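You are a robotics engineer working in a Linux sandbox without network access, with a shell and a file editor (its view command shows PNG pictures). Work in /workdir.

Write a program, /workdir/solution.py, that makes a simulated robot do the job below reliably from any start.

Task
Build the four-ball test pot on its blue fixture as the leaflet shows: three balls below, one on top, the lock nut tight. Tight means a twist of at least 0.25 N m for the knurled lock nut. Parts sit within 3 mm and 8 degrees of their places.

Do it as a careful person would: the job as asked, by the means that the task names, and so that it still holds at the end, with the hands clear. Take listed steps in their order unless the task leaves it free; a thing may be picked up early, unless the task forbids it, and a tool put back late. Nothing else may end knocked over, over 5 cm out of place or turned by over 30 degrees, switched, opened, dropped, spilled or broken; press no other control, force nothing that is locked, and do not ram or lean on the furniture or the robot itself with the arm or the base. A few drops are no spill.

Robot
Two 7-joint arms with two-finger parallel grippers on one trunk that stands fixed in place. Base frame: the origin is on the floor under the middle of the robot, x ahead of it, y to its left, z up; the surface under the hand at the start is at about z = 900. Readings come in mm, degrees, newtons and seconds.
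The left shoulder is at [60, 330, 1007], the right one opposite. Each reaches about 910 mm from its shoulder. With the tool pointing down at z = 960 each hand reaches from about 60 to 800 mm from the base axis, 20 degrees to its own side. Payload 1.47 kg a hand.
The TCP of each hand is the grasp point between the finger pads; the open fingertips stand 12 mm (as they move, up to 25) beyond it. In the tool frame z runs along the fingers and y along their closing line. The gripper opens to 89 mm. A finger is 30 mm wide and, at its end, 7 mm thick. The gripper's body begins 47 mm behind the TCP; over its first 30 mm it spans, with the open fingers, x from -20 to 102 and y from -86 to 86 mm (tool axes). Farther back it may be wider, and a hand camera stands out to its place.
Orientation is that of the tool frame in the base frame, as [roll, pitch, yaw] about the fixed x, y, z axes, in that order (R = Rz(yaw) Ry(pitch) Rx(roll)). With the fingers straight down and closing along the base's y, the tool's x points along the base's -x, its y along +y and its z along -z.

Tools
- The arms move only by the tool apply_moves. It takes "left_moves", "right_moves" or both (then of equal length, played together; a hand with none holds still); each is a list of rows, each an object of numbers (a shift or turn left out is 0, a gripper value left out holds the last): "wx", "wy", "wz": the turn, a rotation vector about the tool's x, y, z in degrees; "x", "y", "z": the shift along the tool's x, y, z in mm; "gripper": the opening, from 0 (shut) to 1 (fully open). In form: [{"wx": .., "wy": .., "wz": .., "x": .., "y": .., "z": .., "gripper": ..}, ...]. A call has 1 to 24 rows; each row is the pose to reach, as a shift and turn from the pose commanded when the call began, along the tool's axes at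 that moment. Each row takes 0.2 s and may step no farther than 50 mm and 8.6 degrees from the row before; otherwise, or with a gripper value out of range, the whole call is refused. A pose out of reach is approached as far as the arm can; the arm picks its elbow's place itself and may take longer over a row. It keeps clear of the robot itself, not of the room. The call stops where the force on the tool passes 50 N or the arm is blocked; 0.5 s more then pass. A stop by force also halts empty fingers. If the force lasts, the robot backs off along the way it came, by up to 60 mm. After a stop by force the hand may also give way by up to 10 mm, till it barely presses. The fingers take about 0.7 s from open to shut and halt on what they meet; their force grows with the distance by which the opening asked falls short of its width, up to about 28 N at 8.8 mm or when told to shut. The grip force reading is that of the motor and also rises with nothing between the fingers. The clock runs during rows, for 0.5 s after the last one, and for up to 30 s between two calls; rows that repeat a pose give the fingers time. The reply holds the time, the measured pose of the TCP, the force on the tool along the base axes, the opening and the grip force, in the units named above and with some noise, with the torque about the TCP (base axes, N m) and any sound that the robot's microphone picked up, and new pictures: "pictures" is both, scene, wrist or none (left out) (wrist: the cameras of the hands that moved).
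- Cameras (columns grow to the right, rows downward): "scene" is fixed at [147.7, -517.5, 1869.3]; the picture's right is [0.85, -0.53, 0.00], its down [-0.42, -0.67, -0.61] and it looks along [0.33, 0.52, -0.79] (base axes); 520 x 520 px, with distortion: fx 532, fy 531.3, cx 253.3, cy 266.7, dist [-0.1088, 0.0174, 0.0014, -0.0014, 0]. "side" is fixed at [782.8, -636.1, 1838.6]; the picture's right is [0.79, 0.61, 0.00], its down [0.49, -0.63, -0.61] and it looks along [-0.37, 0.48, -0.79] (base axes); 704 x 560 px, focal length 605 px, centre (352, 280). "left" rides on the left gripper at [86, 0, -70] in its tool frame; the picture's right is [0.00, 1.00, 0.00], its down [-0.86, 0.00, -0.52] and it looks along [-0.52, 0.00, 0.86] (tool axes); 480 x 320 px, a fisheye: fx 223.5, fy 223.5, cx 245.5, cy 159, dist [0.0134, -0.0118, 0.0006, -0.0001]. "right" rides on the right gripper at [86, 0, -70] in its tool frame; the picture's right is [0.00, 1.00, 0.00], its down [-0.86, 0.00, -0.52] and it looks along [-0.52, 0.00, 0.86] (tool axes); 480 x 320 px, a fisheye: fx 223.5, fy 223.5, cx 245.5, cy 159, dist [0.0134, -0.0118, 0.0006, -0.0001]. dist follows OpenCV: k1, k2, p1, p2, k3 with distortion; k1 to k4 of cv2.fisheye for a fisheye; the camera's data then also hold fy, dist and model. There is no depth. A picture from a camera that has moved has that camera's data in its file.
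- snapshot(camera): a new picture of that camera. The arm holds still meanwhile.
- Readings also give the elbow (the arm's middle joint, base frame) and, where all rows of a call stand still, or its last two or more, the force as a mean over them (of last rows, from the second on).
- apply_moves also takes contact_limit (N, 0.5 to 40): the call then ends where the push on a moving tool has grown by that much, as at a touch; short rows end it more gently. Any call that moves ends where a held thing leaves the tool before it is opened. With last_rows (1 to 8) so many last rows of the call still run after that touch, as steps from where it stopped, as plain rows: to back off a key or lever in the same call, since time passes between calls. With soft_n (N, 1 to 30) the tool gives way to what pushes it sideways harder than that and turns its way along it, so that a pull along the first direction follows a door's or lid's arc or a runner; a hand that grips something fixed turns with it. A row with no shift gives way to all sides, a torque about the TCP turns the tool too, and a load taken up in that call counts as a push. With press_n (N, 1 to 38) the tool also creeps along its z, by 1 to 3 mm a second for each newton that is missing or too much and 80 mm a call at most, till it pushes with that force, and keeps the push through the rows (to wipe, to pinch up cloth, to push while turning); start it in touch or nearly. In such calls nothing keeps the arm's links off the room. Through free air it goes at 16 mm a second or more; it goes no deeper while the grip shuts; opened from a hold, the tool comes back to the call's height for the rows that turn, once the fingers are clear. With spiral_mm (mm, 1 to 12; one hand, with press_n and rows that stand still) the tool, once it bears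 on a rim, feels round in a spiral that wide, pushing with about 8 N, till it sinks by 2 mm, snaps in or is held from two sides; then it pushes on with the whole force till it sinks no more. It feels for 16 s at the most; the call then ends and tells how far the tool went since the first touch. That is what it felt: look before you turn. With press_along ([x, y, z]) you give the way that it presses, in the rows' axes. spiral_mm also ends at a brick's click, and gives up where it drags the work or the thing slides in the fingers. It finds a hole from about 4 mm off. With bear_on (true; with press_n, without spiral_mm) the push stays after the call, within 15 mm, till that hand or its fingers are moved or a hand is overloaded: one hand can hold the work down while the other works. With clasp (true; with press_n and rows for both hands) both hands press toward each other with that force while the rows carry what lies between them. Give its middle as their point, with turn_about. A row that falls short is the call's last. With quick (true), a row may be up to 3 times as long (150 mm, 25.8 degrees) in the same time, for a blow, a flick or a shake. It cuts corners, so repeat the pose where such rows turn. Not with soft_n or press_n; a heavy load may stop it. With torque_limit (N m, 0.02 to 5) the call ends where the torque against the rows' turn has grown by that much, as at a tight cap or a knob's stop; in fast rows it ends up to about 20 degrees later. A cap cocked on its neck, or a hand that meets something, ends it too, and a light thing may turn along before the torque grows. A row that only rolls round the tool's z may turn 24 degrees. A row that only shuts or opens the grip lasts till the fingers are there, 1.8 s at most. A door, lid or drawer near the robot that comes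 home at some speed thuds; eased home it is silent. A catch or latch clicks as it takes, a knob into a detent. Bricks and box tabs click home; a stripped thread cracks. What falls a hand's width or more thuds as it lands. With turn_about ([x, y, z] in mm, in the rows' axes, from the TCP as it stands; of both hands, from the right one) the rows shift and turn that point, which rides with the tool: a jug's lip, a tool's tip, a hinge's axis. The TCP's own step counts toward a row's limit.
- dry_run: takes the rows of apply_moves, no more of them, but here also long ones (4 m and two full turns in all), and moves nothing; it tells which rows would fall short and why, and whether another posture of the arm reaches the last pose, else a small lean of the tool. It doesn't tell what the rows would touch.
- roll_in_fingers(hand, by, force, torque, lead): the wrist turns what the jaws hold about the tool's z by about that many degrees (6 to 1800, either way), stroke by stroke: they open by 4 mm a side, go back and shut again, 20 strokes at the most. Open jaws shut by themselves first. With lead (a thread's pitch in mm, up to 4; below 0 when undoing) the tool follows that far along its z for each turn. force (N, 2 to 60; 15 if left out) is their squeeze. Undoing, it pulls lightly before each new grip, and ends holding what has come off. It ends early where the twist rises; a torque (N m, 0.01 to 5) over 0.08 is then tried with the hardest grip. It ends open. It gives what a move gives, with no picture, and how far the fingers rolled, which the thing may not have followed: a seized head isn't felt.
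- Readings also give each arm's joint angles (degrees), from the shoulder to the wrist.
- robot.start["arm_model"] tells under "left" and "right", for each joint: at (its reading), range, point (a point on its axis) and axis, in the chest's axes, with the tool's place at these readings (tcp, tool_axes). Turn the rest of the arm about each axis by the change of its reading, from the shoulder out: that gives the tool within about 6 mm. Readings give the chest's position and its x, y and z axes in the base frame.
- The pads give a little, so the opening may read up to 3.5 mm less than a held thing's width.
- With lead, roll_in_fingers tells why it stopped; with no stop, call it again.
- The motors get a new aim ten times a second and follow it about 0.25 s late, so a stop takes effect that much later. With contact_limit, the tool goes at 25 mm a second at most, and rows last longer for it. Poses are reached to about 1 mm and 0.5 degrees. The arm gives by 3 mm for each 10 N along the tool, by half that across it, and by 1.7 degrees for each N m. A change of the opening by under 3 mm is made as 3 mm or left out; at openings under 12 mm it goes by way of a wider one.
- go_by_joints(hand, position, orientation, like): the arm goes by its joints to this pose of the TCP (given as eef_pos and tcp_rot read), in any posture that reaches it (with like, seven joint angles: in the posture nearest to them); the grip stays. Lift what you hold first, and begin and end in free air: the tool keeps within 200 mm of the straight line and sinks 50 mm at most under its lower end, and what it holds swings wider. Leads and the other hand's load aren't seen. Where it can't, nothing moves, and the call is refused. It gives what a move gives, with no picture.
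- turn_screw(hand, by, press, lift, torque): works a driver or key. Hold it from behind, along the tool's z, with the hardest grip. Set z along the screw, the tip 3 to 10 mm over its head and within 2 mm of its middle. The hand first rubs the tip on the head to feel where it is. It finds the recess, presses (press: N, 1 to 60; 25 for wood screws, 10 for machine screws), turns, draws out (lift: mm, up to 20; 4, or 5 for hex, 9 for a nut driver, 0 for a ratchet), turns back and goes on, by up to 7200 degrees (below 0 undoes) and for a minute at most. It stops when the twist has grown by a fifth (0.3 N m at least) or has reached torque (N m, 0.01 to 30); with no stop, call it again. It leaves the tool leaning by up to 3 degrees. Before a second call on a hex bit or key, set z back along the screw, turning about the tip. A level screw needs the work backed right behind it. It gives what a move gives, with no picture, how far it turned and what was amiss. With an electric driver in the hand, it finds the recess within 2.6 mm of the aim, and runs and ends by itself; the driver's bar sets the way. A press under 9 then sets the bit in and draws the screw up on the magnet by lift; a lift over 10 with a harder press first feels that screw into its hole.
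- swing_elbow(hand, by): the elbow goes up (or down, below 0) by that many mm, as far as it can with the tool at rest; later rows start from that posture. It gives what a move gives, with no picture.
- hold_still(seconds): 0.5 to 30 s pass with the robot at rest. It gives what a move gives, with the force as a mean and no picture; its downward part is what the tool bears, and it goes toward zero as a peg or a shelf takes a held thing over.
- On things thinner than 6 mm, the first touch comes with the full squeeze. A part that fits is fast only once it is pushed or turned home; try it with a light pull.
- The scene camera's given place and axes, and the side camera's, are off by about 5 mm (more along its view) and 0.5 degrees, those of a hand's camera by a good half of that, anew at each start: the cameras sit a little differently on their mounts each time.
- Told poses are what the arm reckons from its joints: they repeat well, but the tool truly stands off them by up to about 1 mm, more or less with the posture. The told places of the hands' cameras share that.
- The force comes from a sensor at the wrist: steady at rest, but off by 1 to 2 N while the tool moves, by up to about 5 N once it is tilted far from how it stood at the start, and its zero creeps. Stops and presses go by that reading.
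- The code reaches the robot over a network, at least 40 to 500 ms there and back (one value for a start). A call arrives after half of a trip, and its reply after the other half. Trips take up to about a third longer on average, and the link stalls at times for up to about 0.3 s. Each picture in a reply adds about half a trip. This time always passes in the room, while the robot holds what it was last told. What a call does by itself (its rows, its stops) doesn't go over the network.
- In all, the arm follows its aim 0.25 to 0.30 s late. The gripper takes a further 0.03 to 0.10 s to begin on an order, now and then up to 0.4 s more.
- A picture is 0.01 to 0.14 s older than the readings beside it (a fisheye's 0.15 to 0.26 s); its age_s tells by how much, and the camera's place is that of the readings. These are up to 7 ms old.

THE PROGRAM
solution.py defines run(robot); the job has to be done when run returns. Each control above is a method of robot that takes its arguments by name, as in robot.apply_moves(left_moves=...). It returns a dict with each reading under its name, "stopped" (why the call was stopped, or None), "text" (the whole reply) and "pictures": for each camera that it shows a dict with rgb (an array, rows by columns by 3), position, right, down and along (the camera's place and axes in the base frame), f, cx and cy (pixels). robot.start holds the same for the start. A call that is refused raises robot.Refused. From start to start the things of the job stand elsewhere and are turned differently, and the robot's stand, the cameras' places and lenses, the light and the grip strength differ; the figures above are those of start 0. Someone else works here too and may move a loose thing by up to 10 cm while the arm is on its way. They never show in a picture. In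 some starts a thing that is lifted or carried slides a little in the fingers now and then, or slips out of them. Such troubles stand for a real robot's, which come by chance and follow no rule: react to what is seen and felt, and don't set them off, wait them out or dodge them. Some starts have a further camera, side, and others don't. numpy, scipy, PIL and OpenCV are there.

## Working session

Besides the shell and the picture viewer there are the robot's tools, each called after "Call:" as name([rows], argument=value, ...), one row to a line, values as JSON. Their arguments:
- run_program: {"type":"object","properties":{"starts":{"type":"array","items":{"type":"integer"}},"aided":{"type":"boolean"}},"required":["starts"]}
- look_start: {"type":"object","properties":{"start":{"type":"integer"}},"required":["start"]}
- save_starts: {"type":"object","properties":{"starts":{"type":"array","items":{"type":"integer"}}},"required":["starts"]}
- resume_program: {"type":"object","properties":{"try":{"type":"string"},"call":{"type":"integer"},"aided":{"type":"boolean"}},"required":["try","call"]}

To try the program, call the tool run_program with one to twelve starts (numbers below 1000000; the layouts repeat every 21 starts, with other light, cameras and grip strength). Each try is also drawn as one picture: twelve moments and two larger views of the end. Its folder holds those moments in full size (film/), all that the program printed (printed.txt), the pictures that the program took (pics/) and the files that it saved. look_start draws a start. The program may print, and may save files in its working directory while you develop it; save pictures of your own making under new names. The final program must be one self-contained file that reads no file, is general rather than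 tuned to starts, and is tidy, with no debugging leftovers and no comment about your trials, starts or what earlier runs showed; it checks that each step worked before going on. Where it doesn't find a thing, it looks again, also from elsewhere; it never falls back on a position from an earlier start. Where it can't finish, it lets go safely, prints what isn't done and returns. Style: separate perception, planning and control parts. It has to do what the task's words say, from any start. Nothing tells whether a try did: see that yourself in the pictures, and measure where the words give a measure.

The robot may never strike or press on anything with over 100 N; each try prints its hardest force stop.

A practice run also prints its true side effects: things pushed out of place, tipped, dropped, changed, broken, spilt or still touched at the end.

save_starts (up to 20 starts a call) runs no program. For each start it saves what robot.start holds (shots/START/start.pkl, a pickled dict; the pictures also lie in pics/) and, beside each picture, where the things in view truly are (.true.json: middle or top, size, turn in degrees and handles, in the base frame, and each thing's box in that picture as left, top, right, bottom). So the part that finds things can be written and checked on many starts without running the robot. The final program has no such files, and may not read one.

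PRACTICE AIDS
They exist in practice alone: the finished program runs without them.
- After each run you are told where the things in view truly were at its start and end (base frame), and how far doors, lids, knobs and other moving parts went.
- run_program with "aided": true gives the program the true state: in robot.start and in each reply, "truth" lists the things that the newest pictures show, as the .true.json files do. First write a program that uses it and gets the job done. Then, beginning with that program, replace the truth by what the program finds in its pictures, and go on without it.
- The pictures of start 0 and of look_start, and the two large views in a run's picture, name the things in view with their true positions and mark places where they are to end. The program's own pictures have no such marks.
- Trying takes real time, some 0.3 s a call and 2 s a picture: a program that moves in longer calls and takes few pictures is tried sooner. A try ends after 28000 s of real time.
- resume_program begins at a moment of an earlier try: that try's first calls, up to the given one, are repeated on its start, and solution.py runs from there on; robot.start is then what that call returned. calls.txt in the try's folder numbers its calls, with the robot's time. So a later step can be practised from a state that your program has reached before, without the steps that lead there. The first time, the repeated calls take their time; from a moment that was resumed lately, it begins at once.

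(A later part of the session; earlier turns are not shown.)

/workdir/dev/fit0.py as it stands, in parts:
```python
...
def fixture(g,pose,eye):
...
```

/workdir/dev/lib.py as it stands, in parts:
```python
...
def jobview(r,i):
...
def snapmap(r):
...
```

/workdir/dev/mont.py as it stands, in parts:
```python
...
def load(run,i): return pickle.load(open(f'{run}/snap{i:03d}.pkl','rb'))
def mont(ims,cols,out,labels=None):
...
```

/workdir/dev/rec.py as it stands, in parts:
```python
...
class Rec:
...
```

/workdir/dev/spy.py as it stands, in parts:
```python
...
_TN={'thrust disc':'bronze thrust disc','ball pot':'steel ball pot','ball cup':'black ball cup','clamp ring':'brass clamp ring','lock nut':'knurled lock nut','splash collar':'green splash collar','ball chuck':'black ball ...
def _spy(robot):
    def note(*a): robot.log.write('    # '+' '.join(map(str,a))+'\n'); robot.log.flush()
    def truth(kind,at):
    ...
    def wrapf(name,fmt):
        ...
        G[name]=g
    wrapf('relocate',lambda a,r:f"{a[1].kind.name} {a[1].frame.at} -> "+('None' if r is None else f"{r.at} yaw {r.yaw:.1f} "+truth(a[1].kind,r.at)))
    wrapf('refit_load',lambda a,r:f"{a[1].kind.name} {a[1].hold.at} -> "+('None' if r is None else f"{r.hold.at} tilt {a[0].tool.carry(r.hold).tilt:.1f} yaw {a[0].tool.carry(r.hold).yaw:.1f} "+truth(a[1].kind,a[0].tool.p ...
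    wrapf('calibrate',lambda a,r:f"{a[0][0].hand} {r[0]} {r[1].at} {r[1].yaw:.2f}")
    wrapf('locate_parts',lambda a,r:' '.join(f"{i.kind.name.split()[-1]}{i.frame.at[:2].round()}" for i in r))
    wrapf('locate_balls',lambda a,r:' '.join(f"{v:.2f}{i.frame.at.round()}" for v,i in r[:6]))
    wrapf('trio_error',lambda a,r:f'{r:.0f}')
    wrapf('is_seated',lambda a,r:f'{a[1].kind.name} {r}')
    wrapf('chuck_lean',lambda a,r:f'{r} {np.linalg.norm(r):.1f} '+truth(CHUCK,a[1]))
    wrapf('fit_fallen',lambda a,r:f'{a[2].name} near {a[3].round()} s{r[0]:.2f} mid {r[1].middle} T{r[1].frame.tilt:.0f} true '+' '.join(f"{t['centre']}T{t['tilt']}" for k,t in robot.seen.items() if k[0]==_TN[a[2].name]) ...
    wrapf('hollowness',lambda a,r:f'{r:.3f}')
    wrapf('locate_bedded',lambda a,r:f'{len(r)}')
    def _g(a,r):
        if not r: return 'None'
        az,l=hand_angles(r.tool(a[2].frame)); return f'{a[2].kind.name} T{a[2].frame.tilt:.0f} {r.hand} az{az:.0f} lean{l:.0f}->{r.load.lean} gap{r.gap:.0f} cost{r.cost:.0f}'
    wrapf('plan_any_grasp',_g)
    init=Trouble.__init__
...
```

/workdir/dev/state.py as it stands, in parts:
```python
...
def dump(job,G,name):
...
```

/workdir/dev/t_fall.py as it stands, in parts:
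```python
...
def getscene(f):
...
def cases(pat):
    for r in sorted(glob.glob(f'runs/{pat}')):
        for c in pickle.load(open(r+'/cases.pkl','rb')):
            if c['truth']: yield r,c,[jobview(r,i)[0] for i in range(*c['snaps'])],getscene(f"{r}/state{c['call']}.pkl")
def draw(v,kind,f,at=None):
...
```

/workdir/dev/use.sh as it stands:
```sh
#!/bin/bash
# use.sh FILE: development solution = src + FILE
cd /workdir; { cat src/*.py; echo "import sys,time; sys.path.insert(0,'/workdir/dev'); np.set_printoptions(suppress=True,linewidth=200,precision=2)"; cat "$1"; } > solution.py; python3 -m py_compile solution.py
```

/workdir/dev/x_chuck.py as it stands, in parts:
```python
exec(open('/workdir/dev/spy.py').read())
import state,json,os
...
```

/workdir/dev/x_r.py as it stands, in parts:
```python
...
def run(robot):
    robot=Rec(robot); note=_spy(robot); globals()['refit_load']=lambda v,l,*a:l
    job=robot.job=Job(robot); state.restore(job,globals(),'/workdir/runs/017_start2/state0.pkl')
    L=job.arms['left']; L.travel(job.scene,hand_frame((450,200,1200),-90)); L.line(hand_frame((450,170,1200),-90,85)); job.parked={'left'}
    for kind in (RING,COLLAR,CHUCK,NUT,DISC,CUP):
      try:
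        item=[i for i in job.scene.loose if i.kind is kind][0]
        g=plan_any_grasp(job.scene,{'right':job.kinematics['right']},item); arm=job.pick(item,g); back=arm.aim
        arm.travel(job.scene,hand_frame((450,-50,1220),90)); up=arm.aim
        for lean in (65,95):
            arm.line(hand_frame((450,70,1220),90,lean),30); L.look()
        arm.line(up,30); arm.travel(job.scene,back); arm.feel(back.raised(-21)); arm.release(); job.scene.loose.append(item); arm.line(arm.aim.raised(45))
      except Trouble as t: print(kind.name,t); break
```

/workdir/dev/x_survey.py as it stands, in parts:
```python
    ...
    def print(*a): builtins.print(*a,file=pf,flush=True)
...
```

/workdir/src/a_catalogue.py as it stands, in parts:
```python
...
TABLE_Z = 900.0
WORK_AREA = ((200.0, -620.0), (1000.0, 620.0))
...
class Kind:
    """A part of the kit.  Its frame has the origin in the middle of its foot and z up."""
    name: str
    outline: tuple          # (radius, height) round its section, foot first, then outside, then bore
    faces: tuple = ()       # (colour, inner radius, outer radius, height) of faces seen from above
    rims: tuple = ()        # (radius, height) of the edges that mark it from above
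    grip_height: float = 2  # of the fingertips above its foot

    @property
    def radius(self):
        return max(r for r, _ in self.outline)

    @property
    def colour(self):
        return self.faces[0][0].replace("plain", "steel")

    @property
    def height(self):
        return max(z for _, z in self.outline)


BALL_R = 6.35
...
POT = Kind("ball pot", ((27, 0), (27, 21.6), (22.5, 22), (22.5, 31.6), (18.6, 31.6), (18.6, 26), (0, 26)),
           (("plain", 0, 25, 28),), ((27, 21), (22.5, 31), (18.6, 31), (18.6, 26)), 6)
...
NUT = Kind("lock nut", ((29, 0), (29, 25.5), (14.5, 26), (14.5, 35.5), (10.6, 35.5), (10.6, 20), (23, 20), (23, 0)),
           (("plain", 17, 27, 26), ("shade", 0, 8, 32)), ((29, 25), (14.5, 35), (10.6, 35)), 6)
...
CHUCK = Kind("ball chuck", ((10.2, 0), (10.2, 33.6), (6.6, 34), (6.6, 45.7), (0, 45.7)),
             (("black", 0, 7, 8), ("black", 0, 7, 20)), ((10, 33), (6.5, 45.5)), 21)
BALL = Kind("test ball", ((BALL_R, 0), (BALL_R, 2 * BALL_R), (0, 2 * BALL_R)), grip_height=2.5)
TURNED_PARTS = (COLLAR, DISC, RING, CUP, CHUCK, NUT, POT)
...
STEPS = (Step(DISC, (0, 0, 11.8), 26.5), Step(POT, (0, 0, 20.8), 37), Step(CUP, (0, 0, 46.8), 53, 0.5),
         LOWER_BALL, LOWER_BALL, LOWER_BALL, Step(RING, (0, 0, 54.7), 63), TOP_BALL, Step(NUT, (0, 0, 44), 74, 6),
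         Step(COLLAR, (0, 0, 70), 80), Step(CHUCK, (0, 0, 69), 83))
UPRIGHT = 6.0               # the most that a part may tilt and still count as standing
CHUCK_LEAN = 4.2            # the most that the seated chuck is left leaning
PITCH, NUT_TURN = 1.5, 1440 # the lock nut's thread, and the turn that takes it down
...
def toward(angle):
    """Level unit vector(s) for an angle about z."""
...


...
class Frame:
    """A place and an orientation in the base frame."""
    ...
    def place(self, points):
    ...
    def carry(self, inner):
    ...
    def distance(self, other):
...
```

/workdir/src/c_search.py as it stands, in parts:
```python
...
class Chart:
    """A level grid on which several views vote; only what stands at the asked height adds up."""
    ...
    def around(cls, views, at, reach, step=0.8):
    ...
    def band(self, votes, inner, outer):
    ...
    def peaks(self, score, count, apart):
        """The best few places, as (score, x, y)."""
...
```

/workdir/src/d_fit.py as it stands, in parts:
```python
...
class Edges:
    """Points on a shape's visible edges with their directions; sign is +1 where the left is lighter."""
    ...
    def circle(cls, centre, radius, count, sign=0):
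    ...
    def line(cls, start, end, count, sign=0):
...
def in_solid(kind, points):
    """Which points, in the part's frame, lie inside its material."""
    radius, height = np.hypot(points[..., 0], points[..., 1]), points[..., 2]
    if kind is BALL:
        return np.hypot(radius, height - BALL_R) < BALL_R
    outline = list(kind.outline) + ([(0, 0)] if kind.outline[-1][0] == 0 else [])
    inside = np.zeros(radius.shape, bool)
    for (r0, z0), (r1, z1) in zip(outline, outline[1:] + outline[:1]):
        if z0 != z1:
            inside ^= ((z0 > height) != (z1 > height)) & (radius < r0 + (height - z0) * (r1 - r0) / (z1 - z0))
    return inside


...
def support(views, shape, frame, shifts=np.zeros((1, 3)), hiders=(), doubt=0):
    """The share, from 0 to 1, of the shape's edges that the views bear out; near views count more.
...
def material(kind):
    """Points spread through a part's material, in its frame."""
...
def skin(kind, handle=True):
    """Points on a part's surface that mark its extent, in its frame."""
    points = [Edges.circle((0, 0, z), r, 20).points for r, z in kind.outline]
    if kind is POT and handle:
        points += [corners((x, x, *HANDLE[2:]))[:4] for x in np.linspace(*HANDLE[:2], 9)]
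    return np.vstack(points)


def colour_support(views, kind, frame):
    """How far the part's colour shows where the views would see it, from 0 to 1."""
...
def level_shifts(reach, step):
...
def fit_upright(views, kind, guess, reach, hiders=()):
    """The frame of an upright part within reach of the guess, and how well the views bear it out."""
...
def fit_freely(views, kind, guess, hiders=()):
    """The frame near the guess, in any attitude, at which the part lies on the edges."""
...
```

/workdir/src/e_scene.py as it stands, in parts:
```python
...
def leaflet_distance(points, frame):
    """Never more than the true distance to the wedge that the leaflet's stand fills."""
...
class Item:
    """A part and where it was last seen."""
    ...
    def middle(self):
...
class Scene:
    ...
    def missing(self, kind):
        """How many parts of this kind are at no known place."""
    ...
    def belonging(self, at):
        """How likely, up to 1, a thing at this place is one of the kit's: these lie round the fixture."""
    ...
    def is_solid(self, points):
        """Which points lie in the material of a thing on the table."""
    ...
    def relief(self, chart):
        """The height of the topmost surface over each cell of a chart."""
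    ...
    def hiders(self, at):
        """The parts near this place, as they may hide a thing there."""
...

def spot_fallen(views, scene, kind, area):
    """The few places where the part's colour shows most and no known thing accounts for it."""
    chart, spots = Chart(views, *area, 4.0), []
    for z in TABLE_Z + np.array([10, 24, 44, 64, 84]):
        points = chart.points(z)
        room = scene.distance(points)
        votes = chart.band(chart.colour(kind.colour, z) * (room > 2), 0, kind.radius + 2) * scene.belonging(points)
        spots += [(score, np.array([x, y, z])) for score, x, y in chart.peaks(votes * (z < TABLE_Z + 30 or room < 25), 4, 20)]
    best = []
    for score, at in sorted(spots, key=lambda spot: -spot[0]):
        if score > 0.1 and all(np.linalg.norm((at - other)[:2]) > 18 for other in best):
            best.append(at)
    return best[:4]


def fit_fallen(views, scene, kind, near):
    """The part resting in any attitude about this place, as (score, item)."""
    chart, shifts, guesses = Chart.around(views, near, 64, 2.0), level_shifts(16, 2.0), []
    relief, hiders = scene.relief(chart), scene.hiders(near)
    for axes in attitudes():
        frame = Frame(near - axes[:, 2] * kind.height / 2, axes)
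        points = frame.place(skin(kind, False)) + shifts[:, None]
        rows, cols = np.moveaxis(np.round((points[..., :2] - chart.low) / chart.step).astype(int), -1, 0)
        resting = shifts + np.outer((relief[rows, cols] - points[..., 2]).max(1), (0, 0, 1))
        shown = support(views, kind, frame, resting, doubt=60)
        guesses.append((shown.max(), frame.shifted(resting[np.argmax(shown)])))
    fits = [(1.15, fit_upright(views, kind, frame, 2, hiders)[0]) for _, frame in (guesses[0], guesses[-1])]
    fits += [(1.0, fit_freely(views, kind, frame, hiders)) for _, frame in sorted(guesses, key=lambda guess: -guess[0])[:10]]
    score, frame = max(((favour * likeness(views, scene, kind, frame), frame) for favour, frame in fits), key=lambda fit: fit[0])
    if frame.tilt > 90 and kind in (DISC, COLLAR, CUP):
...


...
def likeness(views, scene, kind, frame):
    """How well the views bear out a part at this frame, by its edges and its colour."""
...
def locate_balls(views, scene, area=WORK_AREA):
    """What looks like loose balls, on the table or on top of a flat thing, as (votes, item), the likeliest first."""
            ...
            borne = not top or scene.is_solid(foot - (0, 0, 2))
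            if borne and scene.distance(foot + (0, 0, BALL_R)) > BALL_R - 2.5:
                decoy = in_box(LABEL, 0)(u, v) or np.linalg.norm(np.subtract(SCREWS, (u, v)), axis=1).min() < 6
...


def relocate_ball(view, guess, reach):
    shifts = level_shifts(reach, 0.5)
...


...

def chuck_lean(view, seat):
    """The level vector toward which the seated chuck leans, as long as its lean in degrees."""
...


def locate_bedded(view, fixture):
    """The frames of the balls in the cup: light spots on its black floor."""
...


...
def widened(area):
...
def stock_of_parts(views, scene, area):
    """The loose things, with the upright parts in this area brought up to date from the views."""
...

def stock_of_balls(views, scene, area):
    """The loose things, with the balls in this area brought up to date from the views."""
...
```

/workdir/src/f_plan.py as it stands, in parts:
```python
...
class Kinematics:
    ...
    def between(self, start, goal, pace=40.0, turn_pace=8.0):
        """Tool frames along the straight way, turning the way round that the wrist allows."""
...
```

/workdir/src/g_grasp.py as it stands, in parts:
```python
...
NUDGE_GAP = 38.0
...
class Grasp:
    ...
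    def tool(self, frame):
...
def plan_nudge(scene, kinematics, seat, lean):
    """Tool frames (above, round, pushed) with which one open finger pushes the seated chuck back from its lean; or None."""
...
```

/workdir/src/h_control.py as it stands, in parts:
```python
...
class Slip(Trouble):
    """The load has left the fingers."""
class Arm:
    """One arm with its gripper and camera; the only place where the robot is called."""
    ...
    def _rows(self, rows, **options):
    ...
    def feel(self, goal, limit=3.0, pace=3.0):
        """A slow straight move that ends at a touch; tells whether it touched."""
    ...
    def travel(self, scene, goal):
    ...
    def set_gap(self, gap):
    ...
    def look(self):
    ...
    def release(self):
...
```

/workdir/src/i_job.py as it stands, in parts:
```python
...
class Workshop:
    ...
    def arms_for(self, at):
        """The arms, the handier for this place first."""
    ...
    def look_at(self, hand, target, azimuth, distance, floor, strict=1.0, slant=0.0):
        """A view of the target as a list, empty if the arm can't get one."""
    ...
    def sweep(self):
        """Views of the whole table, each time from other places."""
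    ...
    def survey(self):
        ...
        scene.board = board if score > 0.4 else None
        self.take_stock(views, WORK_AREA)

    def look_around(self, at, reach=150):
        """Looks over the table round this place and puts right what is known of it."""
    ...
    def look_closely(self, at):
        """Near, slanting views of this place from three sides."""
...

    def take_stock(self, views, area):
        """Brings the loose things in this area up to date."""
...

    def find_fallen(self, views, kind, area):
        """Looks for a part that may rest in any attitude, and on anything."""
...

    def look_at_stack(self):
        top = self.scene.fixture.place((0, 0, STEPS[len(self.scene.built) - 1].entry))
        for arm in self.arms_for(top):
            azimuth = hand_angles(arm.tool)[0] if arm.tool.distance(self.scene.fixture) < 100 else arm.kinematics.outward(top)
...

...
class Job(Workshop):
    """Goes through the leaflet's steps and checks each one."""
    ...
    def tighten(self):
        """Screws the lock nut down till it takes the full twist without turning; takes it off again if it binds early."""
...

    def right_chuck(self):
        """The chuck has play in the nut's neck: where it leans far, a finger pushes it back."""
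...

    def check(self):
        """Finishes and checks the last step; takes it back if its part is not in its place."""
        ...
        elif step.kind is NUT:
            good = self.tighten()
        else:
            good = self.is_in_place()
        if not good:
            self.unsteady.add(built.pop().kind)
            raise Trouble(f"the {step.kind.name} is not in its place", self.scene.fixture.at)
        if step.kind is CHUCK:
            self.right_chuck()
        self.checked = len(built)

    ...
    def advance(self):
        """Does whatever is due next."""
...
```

View /workdir/v/a.png

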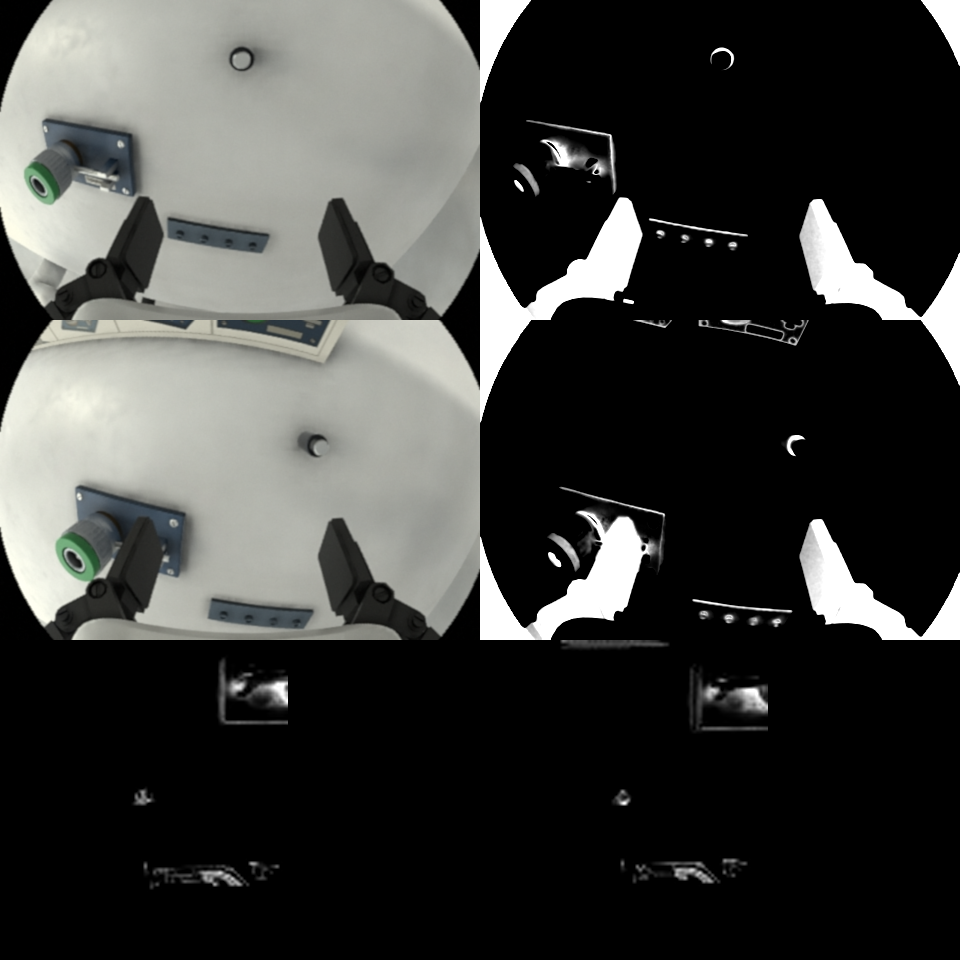

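```bash
cd /workdir && cat > dev/t_tmp.py <<'EOF'
from lib import *
from t_fall import getscene,draw
r='runs/022_start72'; sm=snapmap(r); ns=[n for c,n in sm.items() if 78<c<103][-3:]
V=[jobview(r,n)[0] for n in ns]; sc=getscene(r+'/state78.pkl'); near=np.array([590,170,937.])
t=Frame(sc.fixture.place((0,0,20.8)),sc.fixture.axes)
def rep(f): return f"{f.at} T{f.tilt:.0f} like {likeness(V,sc,POT,f):.2f} sup {support(V,POT,f,hiders=sc.hiders(f.at),doubt=60)[0]:.2f} col {colour_support(V,POT,f):.2f} solid {sc.is_solid(f.place(material(POT))).mean():.2f}"
print(rep(t)); s,it=fit_fallen(V,sc,POT,near); print(rep(it.frame))
chart=Chart.around(V,near,64,2.0); rel=sc.relief(chart); print(rel[20:44:2,20:44:2])
mont([draw(v,POT,f) for f in (t,it.frame) for v in V],3,'v/a.png')
EOF
python3 dev/t_tmp.py
```

```text
[589.59 170.12 920.8 ] T0 like 0.33 sup 0.42 col 0.62 solid 0.01
[589.67 170.   920.  ] T0 like 0.34 sup 0.44 col 0.62 solid 0.01
[[912. 912. 912. 912. 920. 920. 920. 920. 920. 912. 912. 912.]
 [912. 912. 912. 920. 920. 920. 920. 920. 920. 920. 912. 912.]
 [912. 912. 920. 920. 920. 920. 920. 920. 920. 920. 920. 912.]
 [912. 920. 920. 920. 920. 920. 920. 920. 920. 920. 920. 920.]
 [912. 920. 920. 920. 920. 920. 920. 920. 920. 920. 920. 920.]
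 [920. 920. 920. 920. 920. 928. 928. 928. 920. 920. 920. 920.]
 [920. 920. 920. 920. 920. 928. 928. 928. 920. 920. 920. 920.]
 [920. 920. 920. 920. 920. 928. 928. 928. 920. 920. 920. 920.]
 [912. 920. 920. 920. 920. 920. 920. 920. 920. 920. 920. 920.]
 [912. 920. 920. 920. 920. 920. 920. 920. 920. 920. 920. 920.]
 [912. 912. 920. 920. 920. 920. 920. 920. 920. 920. 920. 912.]
 [912. 912. 912. 920. 920. 920. 920. 920. 920. 920. 912. 912.]]
```

```bash
cd /workdir && python3 - <<'EOF'
def sub(f,a,b,n=1):
    s=open(f).read(); assert s.count(a)>=1,(f,a); open(f,'w').write(s.replace(a,b,n))
def cut(f,a,b,new):
    s=open(f).read(); i=s.index(a); j=s.index(b,i+1) if b else len(s); open(f,'w').write(s[:i]+new+s[j:])
e='src/e_scene.py'; d='src/d_fit.py'; j='src/i_job.py'; a='src/a_catalogue.py'
sub(a,'''    @property
    def colour(self):''','''    @property
    def section(self):
        """The sides of its section, each as a pair of points."""
        outline = self.outline + ((0, 0),) * (self.outline[-1][0] == 0)
        return list(zip(outline, outline[1:] + outline[:1]))

    @property
    def colour(self):''')
sub(d,'''    outline = list(kind.outline) + ([(0, 0)] if kind.outline[-1][0] == 0 else [])
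''','')
sub(d,"in zip(outline, outline[1:] + outline[:1]):\n        if z0 != z1","in kind.section:\n        if z0 != z1")
sub(d,'''    points = [Edges.circle((0, 0, z), r, 20).points for r, z in kind.outline]
''','''    faces = [((r0 + r1) / 2, z0) for (r0, z0), (r1, _) in kind.section if abs(r1 - r0) > 8]
    points = [Edges.circle((0, 0, z), r, 20).points for r, z in list(kind.outline) + faces]
''')
cut(e,'def spot_fallen','def fit_fallen','''def spot_fallen(views, scene, kind, area):
    """The few places where the part's colour shows most: on the open table, and on or by other things."""
    chart, spots, best = Chart(views, *area, 4.0), {False: [], True: []}, []
    for z in TABLE_Z + np.array([10, 24, 44, 64, 84]):
        points = chart.points(z)
        room, off_leaflet = scene.distance(points), leaflet_distance(points, scene.leaflet) > 15 if scene.leaflet else True
        votes = chart.band(chart.colour(kind.colour, z) * (room > 2), 0, kind.radius + 2) * scene.belonging(points) * off_leaflet
        for crowded in (False, True) if z < TABLE_Z + 30 else (True,):
            spots[crowded] += [(score, (x, y, z)) for score, x, y in chart.peaks(votes * ((room < 25) == crowded), 4, 20)]
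    for crowded, count in ((False, 2), (True, 5)):
        for score, at in sorted(spots[crowded], reverse=True):
            if score > 0.1 and len(best) < count and all(np.linalg.norm((at - other)[:2]) > 18 for other in best):
                best.append(np.array(at))
    return best


''')
sub(e,'''    fits = [(1.15, fit_upright(views, kind, frame, 2, hiders)[0]) for _, frame in (guesses[0], guesses[-1])]
''','''    seats = [scene.fixture.carry(Frame(np.add(step.seat, (0, 0, step.drop)))) for step in STEPS if step.kind is kind]
    flat = [guesses[0][1], guesses[-1][1]] + [seat for seat in seats if seat.distance(Frame(near)) < 20]
    fits = [(1.15, fit_upright(views, kind, frame, 2, hiders)[0]) for frame in flat]
''')
cut(e,'def chuck_lean','def locate_bedded','''def locate_chuck(views, seat):
    """The chuck in the nut's neck, where it may lean; None if it is not there."""
    hiders = [(NUT, Frame(seat - (0, 0, 25)))]
    shown = lambda frame: support(views, CHUCK, frame, hiders=hiders)[0]
    leaning = [Frame(seat, Rotation.from_rotvec(lean, degrees=True).as_matrix()) for lean in level_shifts(9, 1.5)]
    frame = fit_freely(views, CHUCK, max(leaning, key=shown), hiders)
    return Item(CHUCK, frame) if shown(frame) > 0.3 and frame.tilt < 11 and frame.at[2] < seat[2] + 3 else None


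''')
cut(e,'def stock_of_balls',None,'')
s=open(e).read().rstrip()+'\n'; open(e,'w').write(s)
sub(e,'''def relocate_ball(''','''def confirm_ball(views, scene, guess):
    """The ball that close views show about where the guess lies, or None."""
    found = locate_balls(views, scene, (guess.frame.at[:2] - 40, guess.frame.at[:2] + 40))
    return next((item for votes, item in found if votes > 0.45 and item.frame.distance(guess.frame) < 20), None)


def relocate_ball(''')
cut(j,'    def take_stock','    def find_fallen','''    def take_stock(self, views, area, trust=False):
        """Brings the loose things in this area up to date; with trust, plain balls on the table need no close look."""
        scene = self.scene
        scene.loose = stock_of_parts(views, scene, area)
        for kind in TURNED_PARTS:
            if scene.missing(kind) or kind in self.unsteady:
                self.find_fallen(views, kind, widened(area))
        for votes, ball in locate_balls(views, scene, widened(area))[:scene.missing(BALL) + 3] if scene.missing(BALL) else ():
            if scene.missing(BALL) and votes > 0.15:
                if not (trust and votes > 0.36 and ball.frame.at[2] == TABLE_Z):
                    ball = confirm_ball(self.look_closely(ball.middle), scene, ball)
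                scene.loose += [ball] if ball else []

''')
sub(j,"        self.take_stock(views, WORK_AREA)\n\n    def look_around","        self.take_stock(views, WORK_AREA, trust=True)\n\n    def look_around")
sub(j,'''        top = self.scene.fixture.place((0, 0, STEPS[len(self.scene.built) - 1].entry))
''','''        """A view straight down on the last part that was put on the fixture."""
        step = STEPS[len(self.scene.built) - 1]
        top = self.scene.fixture.place((35 * (step.kind is POT), 0, step.entry))
''')
cut(j,'    def right_chuck','    def check(self)','''    def check_chuck(self):
        """The chuck has play in the nut's neck: where it leans far off the axis, a finger pushes it back."""
        for pushes_left in (2, 1, 0):
            views = self.look_closely(self.scene.built[-1].middle)
            arm, seat = self.arm, self.fixtures[self.arm.hand].place(STEPS[-1].seat)
            chuck = locate_chuck(views, seat)
            if not chuck:
                return False
            off = (chuck.middle - seat)[:2]
            tools = plan_nudge(self.scene, arm.kinematics, seat, off) if pushes_left and np.linalg.norm(off) > CHUCK_PLAY else None
            if not tools:
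                return True
            above, around, pushed = tools
            arm.travel(self.scene, above)
            arm.set_gap(NUDGE_GAP)
            if not arm.feel(around):
                arm.feel(pushed, 2, 1.5)
                arm.line(around, 10)
            arm.line(above, 20)

''')
sub(j,'''            good = self.tighten()
''','''            good = self.tighten()
        elif step.kind is CHUCK:
            good = self.check_chuck()
''')
sub(j,'''        if step.kind is CHUCK:
            self.right_chuck()
''','')
sub(a,"CHUCK_LEAN = 4.2            # the most that the seated chuck is left leaning","CHUCK_PLAY = 2.2            # how far off the axis the middle of the seated chuck may be left")
sub('dev/spy.py',"""    wrapf('chuck_lean',lambda a,r:f'{r} {np.linalg.norm(r):.1f} '+truth(CHUCK,a[1]))""","""    wrapf('locate_chuck',lambda a,r:(f"off {r.middle-a[1]} T{r.frame.tilt:.1f} s{support(a[0],CHUCK,r.frame,hiders=[(NUT,Frame(a[1]-(0,0,25)))])[0]:.2f} " if r else 'None ')+truth(CHUCK,a[1]))
    wrapf('confirm_ball',lambda a,r:f"{a[2].frame.at} -> {r and r.frame.at} "+truth(BALL,a[2].frame.at))""")
EOF
cat > dev/x_ball.py <<'EOF'
exec(open('/workdir/dev/spy.py').read())
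import state,json,os
def run(robot):
    robot=Rec(robot); note=_spy(robot); G=globals()
    job=robot.job=Job(robot); sc=job.scene; cases=[]
    try:
      while job.checked<2:
        try: job.advance()
        except Trouble as t:
            if t.at is not None: job.doubts.append(t.at)
      views=job.sweep(); keep=list(sc.loose); bare=replace(sc,loose=[i for i in keep if i.kind is not BALL]); state.dump(job,G,'state0.pkl')
      cands=locate_balls(views,bare)[:7]
      views=[]; at=sc.fixture.at
      for shift in np.vstack([np.zeros(3), 90 * toward(np.array([45, 135, 225, 315]))]): views+=job.look_at(job.arms_for(at)[0].hand,(*(at+shift)[:2],900),0,220,1020,.3)
      cands+=[c for c in locate_balls(views,bare,(at[:2]-150,at[:2]+150)) if all(c[1].frame.distance(o.frame)>12 for _,o in cands)][:4]
      for v,b in cands:
        n=robot.n; robot.seen={}; near=job.look_closely(b.middle)
        f=locate_balls(near,bare,(b.frame.at[:2]-40,b.frame.at[:2]+40)); f=[(x,i) for x,i in f if i.frame.distance(b.frame)<20][:1]
        tr=[np.array(t['centre']) for k,t in robot.seen.items() if k[0]==_TN[BALL.name] and np.hypot(*(t['centre']-b.frame.at)[:2])<20]
        print(f'{v:.2f}',b.frame.at.round(),len(near),'->',[(round(x,2),i.middle.round(1)) for x,i in f],'true',tr[:1]); cases.append(dict(snaps=(n,robot.n),at=b.frame.at,truth=tr[:1])); pickle.dump(cases,open('cases.pkl','wb'))
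    except Exception: traceback.print_exc(file=sys.stdout)
EOF
dev/use.sh dev/x_ball.py
```

```text
(no output)
```

Call:
run_program(starts=[75,73,84,89], aided=true)

```text
start 75: the program ran to its end; ended at 300 s after 203 calls; force stops 0; side effects: none; picture: runs/025_start75/film.png
truly, at the start (base frame, mm): bronze thrust disc middle [494.0, 33.0, 904.0], turned 160.0 degrees; steel ball pot middle [547.0, 264.0, 916.0], turned 48.0 degrees; black ball cup middle [646.0, 356.0, 906.0], turned 1.0 degrees; steel test ball middle [430.0, -141.0, 906.0], turned -174.0 degrees; steel test ball middle [396.0, 87.0, 906.0], turned 163.0 degrees; steel test ball middle [554.0, -167.0, 906.0], turned 175.0 degrees; steel test ball middle [614.0, -216.0, 906.0], turned 162.0 degrees; brass clamp ring middle [553.0, -243.0, 905.0], turned 49.0 degrees; black ball chuck middle [703.0, 76.0, 923.0], turned 129.0 degrees; green splash collar middle [582.0, -63.0, 906.0], turned -25.0 degrees; knurled lock nut middle [728.0, -80.0, 918.0], turned -164.0 degrees; ball board middle [490.0, -100.0, 908.0], turned -90.0 degrees
truly, at the end (base frame, mm): bronze thrust disc middle [590.0, 120.0, 916.0], turned 172.0 degrees; steel ball pot middle [590.0, 88.0, 937.0], turned -89.0 degrees; black ball cup middle [646.0, 356.0, 906.0], turned 1.0 degrees; steel test ball middle [430.0, -141.0, 906.0], turned -174.0 degrees; steel test ball middle [396.0, 87.0, 906.0], turned 163.0 degrees; steel test ball middle [554.0, -167.0, 906.0], turned 175.0 degrees; steel test ball middle [614.0, -216.0, 906.0], turned 162.0 degrees; brass clamp ring middle [553.0, -243.0, 905.0], turned 49.0 degrees; black ball chuck middle [703.0, 76.0, 923.0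], turned 129.0 degrees; green splash collar middle [582.0, -63.0, 906.0], turned -25.0 degrees; knurled lock nut middle [728.0, -80.0, 918.0], turned -164.0 degrees; ball board middle [490.0, -100.0, 908.0], turned -90.0 degrees; leaflet middle [858.0, 234.0, 1033.0], turned -85.0 degrees
0.53 [ 552. -166.  900.] 3 -> [(np.float64(0.9), array([ 553. , -166.5,  906.4]))] true [array([ 554., -167.,  906.])]
0.49 [ 612. -214.  900.] 3 -> [(np.float64(0.9), array([ 613. , -214.5,  906.4]))] true [array([ 614., -216.,  906.])]
0.47 [ 426. -142.  900.] 3 -> [(np.float64(0.94), array([ 428.5, -141. ,  906.4]))] true [array([ 430., -141.,  906.])]
0.39 [394.  86. 900.] 3 -> [(np.float64(0.77), array([394. ,  87. , 906.4]))] true [array([396.,  87., 906.])]
0.32 [591.  69. 912.] 3 -> [] true []
0.26 [628. 372. 900.] 3 -> [(np.float64(0.19), array([637. , 376.5, 906.4]))] true []
0.26 [684.  78. 900.] 3 -> [(np.float64(0.21), array([688. ,  66. , 906.4]))] true []
0.24 [540. 158. 900.] 3 -> [(np.float64(0.14), array([540.2, 149.9, 906.4]))] true []
0.24 [540.  19. 900.] 3 -> [(np.float64(0.19), array([552.1,  29.4, 918. ]))] true []
0.22 [693.  89. 900.] 3 -> [(np.float64(0.15), array([682.7,  74.9, 906.4]))] true []
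0.22 [609. 172. 900.] 3 -> [(np.float64(0.1), array([616.7, 170.9, 906.4]))] true []

start 73: the program ran to its end; ended at 400 s after 238 calls; force stops 0; side effects: none; picture: runs/025_start73/film.png
truly, at the start (base frame, mm): bronze thrust disc middle [541.0, 118.0, 904.0], turned -33.0 degrees; steel ball pot middle [593.0, 280.0, 916.0], turned 121.0 degrees; black ball cup middle [693.0, -5.0, 906.0], turned -169.0 degrees; steel test ball middle [601.0, -101.0, 906.0], turned -21.0 degrees; steel test ball middle [521.0, 142.0, 906.0], turned -28.0 degrees; steel test ball middle [660.0, -355.0, 906.0], turned 53.0 degrees; steel test ball middle [676.0, -293.0, 906.0], turned 137.0 degrees; brass clamp ring middle [668.0, 164.0, 905.0], turned -101.0 degrees; black ball chuck middle [747.0, -184.0, 923.0], turned 75.0 degrees; green splash collar middle [388.0, 62.0, 906.0], turned 41.0 degrees; knurled lock nut middle [667.0, -149.0, 918.0], turned -5.0 degrees; ball board middle [490.0, -200.0, 908.0], turned -90.0 degrees
truly, at the end (base frame, mm): bronze thrust disc middle [590.0, 21.0, 916.0], turned -56.0 degrees; steel ball pot middle [590.0, -12.0, 937.0], turned -90.0 degrees; black ball cup middle [693.0, -5.0, 906.0], turned -169.0 degrees; steel test ball middle [601.0, -101.0, 906.0], turned -21.0 degrees; steel test ball middle [519.0, 144.0, 906.0], turned -29.0 degrees; steel test ball middle [660.0, -355.0, 906.0], turned 53.0 degrees; steel test ball middle [676.0, -293.0, 906.0], turned 137.0 degrees; brass clamp ring middle [668.0, 164.0, 905.0], turned -101.0 degrees; black ball chuck middle [747.0, -184.0, 923.0], turned 75.0 degrees; green splash collar middle [388.0, 62.0, 906.0], turned 41.0 degrees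; knurled lock nut middle [667.0, -149.0, 918.0], turned -5.0 degrees; ball board middle [490.0, -200.0, 908.0], turned -90.0 degrees; leaflet middle [909.0, 28.0, 1033.0], turned -89.0 degrees
0.76 [ 676. -293.  900.] 3 -> [(np.float64(0.94), array([ 674.5, -292.5,  906.4]))] true [array([ 676., -293.,  906.])]
0.75 [ 660. -354.  900.] 3 -> [(np.float64(0.93), array([ 659.5, -354. ,  906.4]))] true [array([ 660., -355.,  906.])]
0.75 [ 600. -101.  900.] 3 -> [(np.float64(0.95), array([ 599.5, -100.5,  906.4]))] true [array([ 601., -101.,  906.])]
0.57 [518. 145. 900.] 3 -> [(np.float64(0.91), array([518.5, 144. , 906.4]))] true [array([519., 144., 906.])]
0.28 [591. -39. 912.] 3 -> [] true []
0.26 [ 744. -202.  900.] 3 -> [(np.float64(0.16), array([ 757. , -201. ,  906.4]))] true []
0.22 [668.  -4. 900.] 3 -> [(np.float64(0.18), array([676. ,   9. , 906.4]))] true []
0.25 [365.  75. 912.] 3 -> [(np.float64(0.08), array([368.2,  88. , 906.4]))] true []
0.24 [362.  60. 912.] 3 -> [] true []
0.22 [369.  41. 912.] 3 -> [(np.float64(0.04), array([357.2,  51. , 906.4]))] true []
0.22 [625.  59. 912.] 3 -> [(np.float64(0.14), array([622.6,  59.6, 918. ]))] true []

start 84: the program ran to its end; ended at 350 s after 203 calls; force stops 0; side effects: none; picture: runs/025_start84/film.png
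truly, at the start (base frame, mm): bronze thrust disc middle [427.0, 155.0, 904.0], turned -104.0 degrees; steel ball pot middle [562.0, 273.0, 916.0], turned 142.0 degrees; black ball cup middle [500.0, 158.0, 906.0], turned -74.0 degrees; steel test ball middle [545.0, -282.0, 906.0], turned 102.0 degrees; steel test ball middle [442.0, 166.0, 915.0], turned -57.0 degrees; steel test ball middle [456.0, -235.0, 906.0], turned 167.0 degrees; steel test ball middle [603.0, -230.0, 906.0], turned 18.0 degrees; brass clamp ring middle [662.0, -93.0, 905.0], turned 142.0 degrees; black ball chuck middle [548.0, -224.0, 923.0], turned 54.0 degrees; green splash collar middle [820.0, -131.0, 906.0], turned 126.0 degrees; knurled lock nut middle [444.0, 18.0, 918.0], turned 23.0 degrees; ball board middle [490.0, -150.0, 908.0], turned -90.0 degrees
truly, at the end (base frame, mm): bronze thrust disc middle [590.0, 70.0, 916.0], turned -105.0 degrees; steel ball pot middle [590.0, 38.0, 937.0], turned -90.0 degrees; black ball cup middle [500.0, 158.0, 906.0], turned -74.0 degrees; steel test ball middle [545.0, -282.0, 906.0], turned 102.0 degrees; steel test ball middle [361.0, 219.0, 906.0], turned -48.0 degrees; steel test ball middle [456.0, -235.0, 906.0], turned 167.0 degrees; steel test ball middle [603.0, -230.0, 906.0], turned 18.0 degrees; brass clamp ring middle [662.0, -93.0, 905.0], turned 142.0 degrees; black ball chuck middle [548.0, -224.0, 923.0], turned 54.0 degrees; green splash collar middle [820.0, -131.0, 906.0], turned 126.0 degrees; knurled lock nut middle [444.0, 18.0, 918.0], turned 23.0 degrees; ball board middle [490.0, -150.0, 908.0], turned -90.0 degrees; leaflet middle [783.0, 180.0, 1033.0], turned -86.0 degrees
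0.63 [ 544. -282.  900.] 3 -> [(np.float64(0.94), array([ 544. , -282. ,  906.4]))] true [array([ 545., -282.,  906.])]
0.55 [ 454. -234.  900.] 3 -> [(np.float64(0.94), array([ 454. , -235.5,  906.4]))] true [array([ 456., -235.,  906.])]
0.40 [ 602. -232.  900.] 3 -> [(np.float64(0.85), array([ 602.5, -229.5,  906.4]))] true [array([ 603., -230.,  906.])]
0.38 [593.  35. 912.] 3 -> [(np.float64(0.64), array([592.8,  37.3, 918. ]))] true []
0.33 [604.  38. 912.] 3 -> [(np.float64(0.66), array([591.8,  36.3, 918. ]))] true []
0.33 [589.  15. 912.] 3 -> [(np.float64(0.49), array([592.8,  15.3, 918. ]))] true []
0.27 [359. 222. 900.] 3 -> [(np.float64(0.6), array([361. , 220.5, 906.4]))] true [array([361., 219., 906.])]
0.27 [479. 172. 900.] 3 -> [(np.float64(0.14), array([477.8, 153.3, 906.4]))] true []
0.27 [492. 181. 900.] 3 -> [(np.float64(0.12), array([483.8, 175.8, 906.4]))] true []
0.25 [480. 144. 900.] 3 -> [(np.float64(0.11), array([476.3, 157.8, 906.4]))] true []
0.23 [474. 159. 900.] 3 -> [(np.float64(0.15), array([476.3, 157.8, 906.4]))] true []

start 89: the program ran to its end; ended at 394 s after 248 calls; force stops 0; side effects: none; picture: runs/025_start89/film.png
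truly, at the start (base frame, mm): bronze thrust disc middle [529.0, 210.0, 904.0], turned 27.0 degrees; steel ball pot middle [710.0, 63.0, 916.0], turned -10.0 degrees; black ball cup middle [543.0, 124.0, 906.0], turned 143.0 degrees; steel test ball middle [650.0, -51.0, 918.0], turned -126.0 degrees; steel test ball middle [454.0, -260.0, 906.0], turned 26.0 degrees; steel test ball middle [725.0, -367.0, 906.0], turned -114.0 degrees; steel test ball middle [530.0, -43.0, 906.0], turned 98.0 degrees; brass clamp ring middle [644.0, -313.0, 905.0], turned -114.0 degrees; black ball chuck middle [696.0, -181.0, 923.0], turned -39.0 degrees; green splash collar middle [866.0, -266.0, 906.0], turned 146.0 degrees; knurled lock nut middle [476.0, -104.0, 918.0], turned -96.0 degrees; ball board middle [540.0, -250.0, 908.0], turned -90.0 degrees
truly, at the end (base frame, mm): bronze thrust disc middle [640.0, -30.0, 916.0], turned 9.0 degrees; steel ball pot middle [640.0, -62.0, 937.0], turned -91.0 degrees; black ball cup middle [543.0, 124.0, 906.0], turned 143.0 degrees; steel test ball middle [520.0, 39.0, 906.0], turned -43.0 degrees; steel test ball middle [454.0, -260.0, 906.0], turned 26.0 degrees; steel test ball middle [725.0, -367.0, 906.0], turned -114.0 degrees; steel test ball middle [530.0, -43.0, 906.0], turned 98.0 degrees; brass clamp ring middle [644.0, -313.0, 905.0], turned -114.0 degrees; black ball chuck middle [696.0, -181.0, 923.0], turned -39.0 degrees; green splash collar middle [866.0, -266.0, 906.0], turned 146.0 degrees; knurled lock nut middle [476.0, -104.0, 918.0], turned -96.0 degrees; ball board middle [540.0, -250.0, 908.0], turned -90.0 degrees; pressure gauge middle [545.0, 530.0, 930.0], turned -90.0 degrees; peg board middle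 [545.0, 600.0, 911.0], turned -90.0 degrees; leaflet middle [909.0, 131.0, 1033.0], turned -94.0 degrees
0.66 [ 726. -368.  900.] 3 -> [(np.float64(0.92), array([ 725.5, -367.5,  906.4]))] true [array([ 725., -367.,  906.])]
0.62 [ 454. -262.  900.] 3 -> [(np.float64(0.93), array([ 455.5, -259.5,  906.4]))] true [array([ 454., -260.,  906.])]
0.61 [528. -41. 900.] 3 -> [(np.float64(0.88), array([530.5, -42. , 906.4]))] true [array([530., -43., 906.])]
0.47 [518.  42. 900.] 3 -> [(np.float64(0.87), array([520. ,  40.5, 906.4]))] true [array([520.,  39., 906.])]
0.33 [221. -26. 900.] 3 -> [(np.float64(0.2), array([206.5, -36. , 906.4]))] true []
0.33 [644. -88. 912.] 3 -> [(np.float64(0.47), array([646. , -79.6, 918. ]))] true []
0.33 [221. -65. 900.] 3 -> [(np.float64(0.21), array([206.5, -58.5, 906.4]))] true []
0.30 [650. -61. 912.] 3 -> [(np.float64(0.62), array([644. , -63.6, 918. ]))] true []
0.26 [523. 115. 900.] 3 -> [(np.float64(0.13), array([522.1, 130.4, 906.4]))] true []
0.23 [ 521. -180.  909.] 3 -> [] true []
0.23 [591.   8. 900.] 3 -> [(np.float64(0.15), array([591.1,  -0.1, 906.4]))] true []
```

```bash
cd /workdir && python3 - <<'EOF'
def sub(f,a,b,n=1):
    s=open(f).read(); assert s.count(a)>=1,(f,a); open(f,'w').write(s.replace(a,b,n))
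e='src/e_scene.py'
sub(e,"if borne and scene.distance(foot + (0, 0, BALL_R)) > BALL_R - 2.5:","if borne and scene.distance(foot + np.outer((BALL_R, 20), (0, 0, 1))).min() > BALL_R - 2.5:")
sub(e,"if votes > 0.45 and item.frame.distance","if votes > 0.42 and item.frame.distance")
EOF
cat > dev/hook_drop.py <<'EOF'
# forced drops in mid-carry (development only)
import numpy as np
rng=np.random.default_rng(int(abs(robot.start['pictures']['left']['position'][0])*1e4+abs(robot.start['pictures']['left']['cx'])*1e3)%1000003)
todo=set(int(i) for i in rng.choice(11,5,replace=False)) if robot.start['clock']<1 else set()
note('TODO',todo)
def _mk(line):
    def line2(s,goal,pace=40.):
        k=len(job.scene.built)
        if s.load and k in todo and s.load.kind is STEPS[k].kind and s.aim.distance(goal)>50 and goal.distance(job.scene.fixture)<40:
            todo.discard(k); D=s.aim.distance(goal)
            left=min(rng.uniform(10,75) if rng.random()<.6 else rng.uniform(0,D),D-1)
            tools=s.kinematics.between(s.aim,goal,3.,1.); i=min(int(len(tools)*(1-left/D)),len(tools)-1)
            line(s,tools[i],pace); step=s.aim.axes.T@(goal.at-s.aim.at); step*=min(1,24/np.linalg.norm(step))
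            w=2*s.load.kind.radius
            note('DROP',s.load.kind.name,'left',round(left))
            s._rows([dict(x=float(step[0]*f),y=float(step[1]*f),z=float(step[2]*f),gripper=(w+6)/89) for f in (0,.5,1)]); s.aim=s.tool
            kind=s.load.kind; s.release()
            raise Slip(f'the {kind.name} was dropped',s.tool.at)
        return line(s,goal,pace)
    return line2
Arm.line=_mk(Arm.line)
EOF
cp dev/hook_drop.py dev/hook.py; dev/use.sh dev/x_job.py
```

```text
(no output)
```

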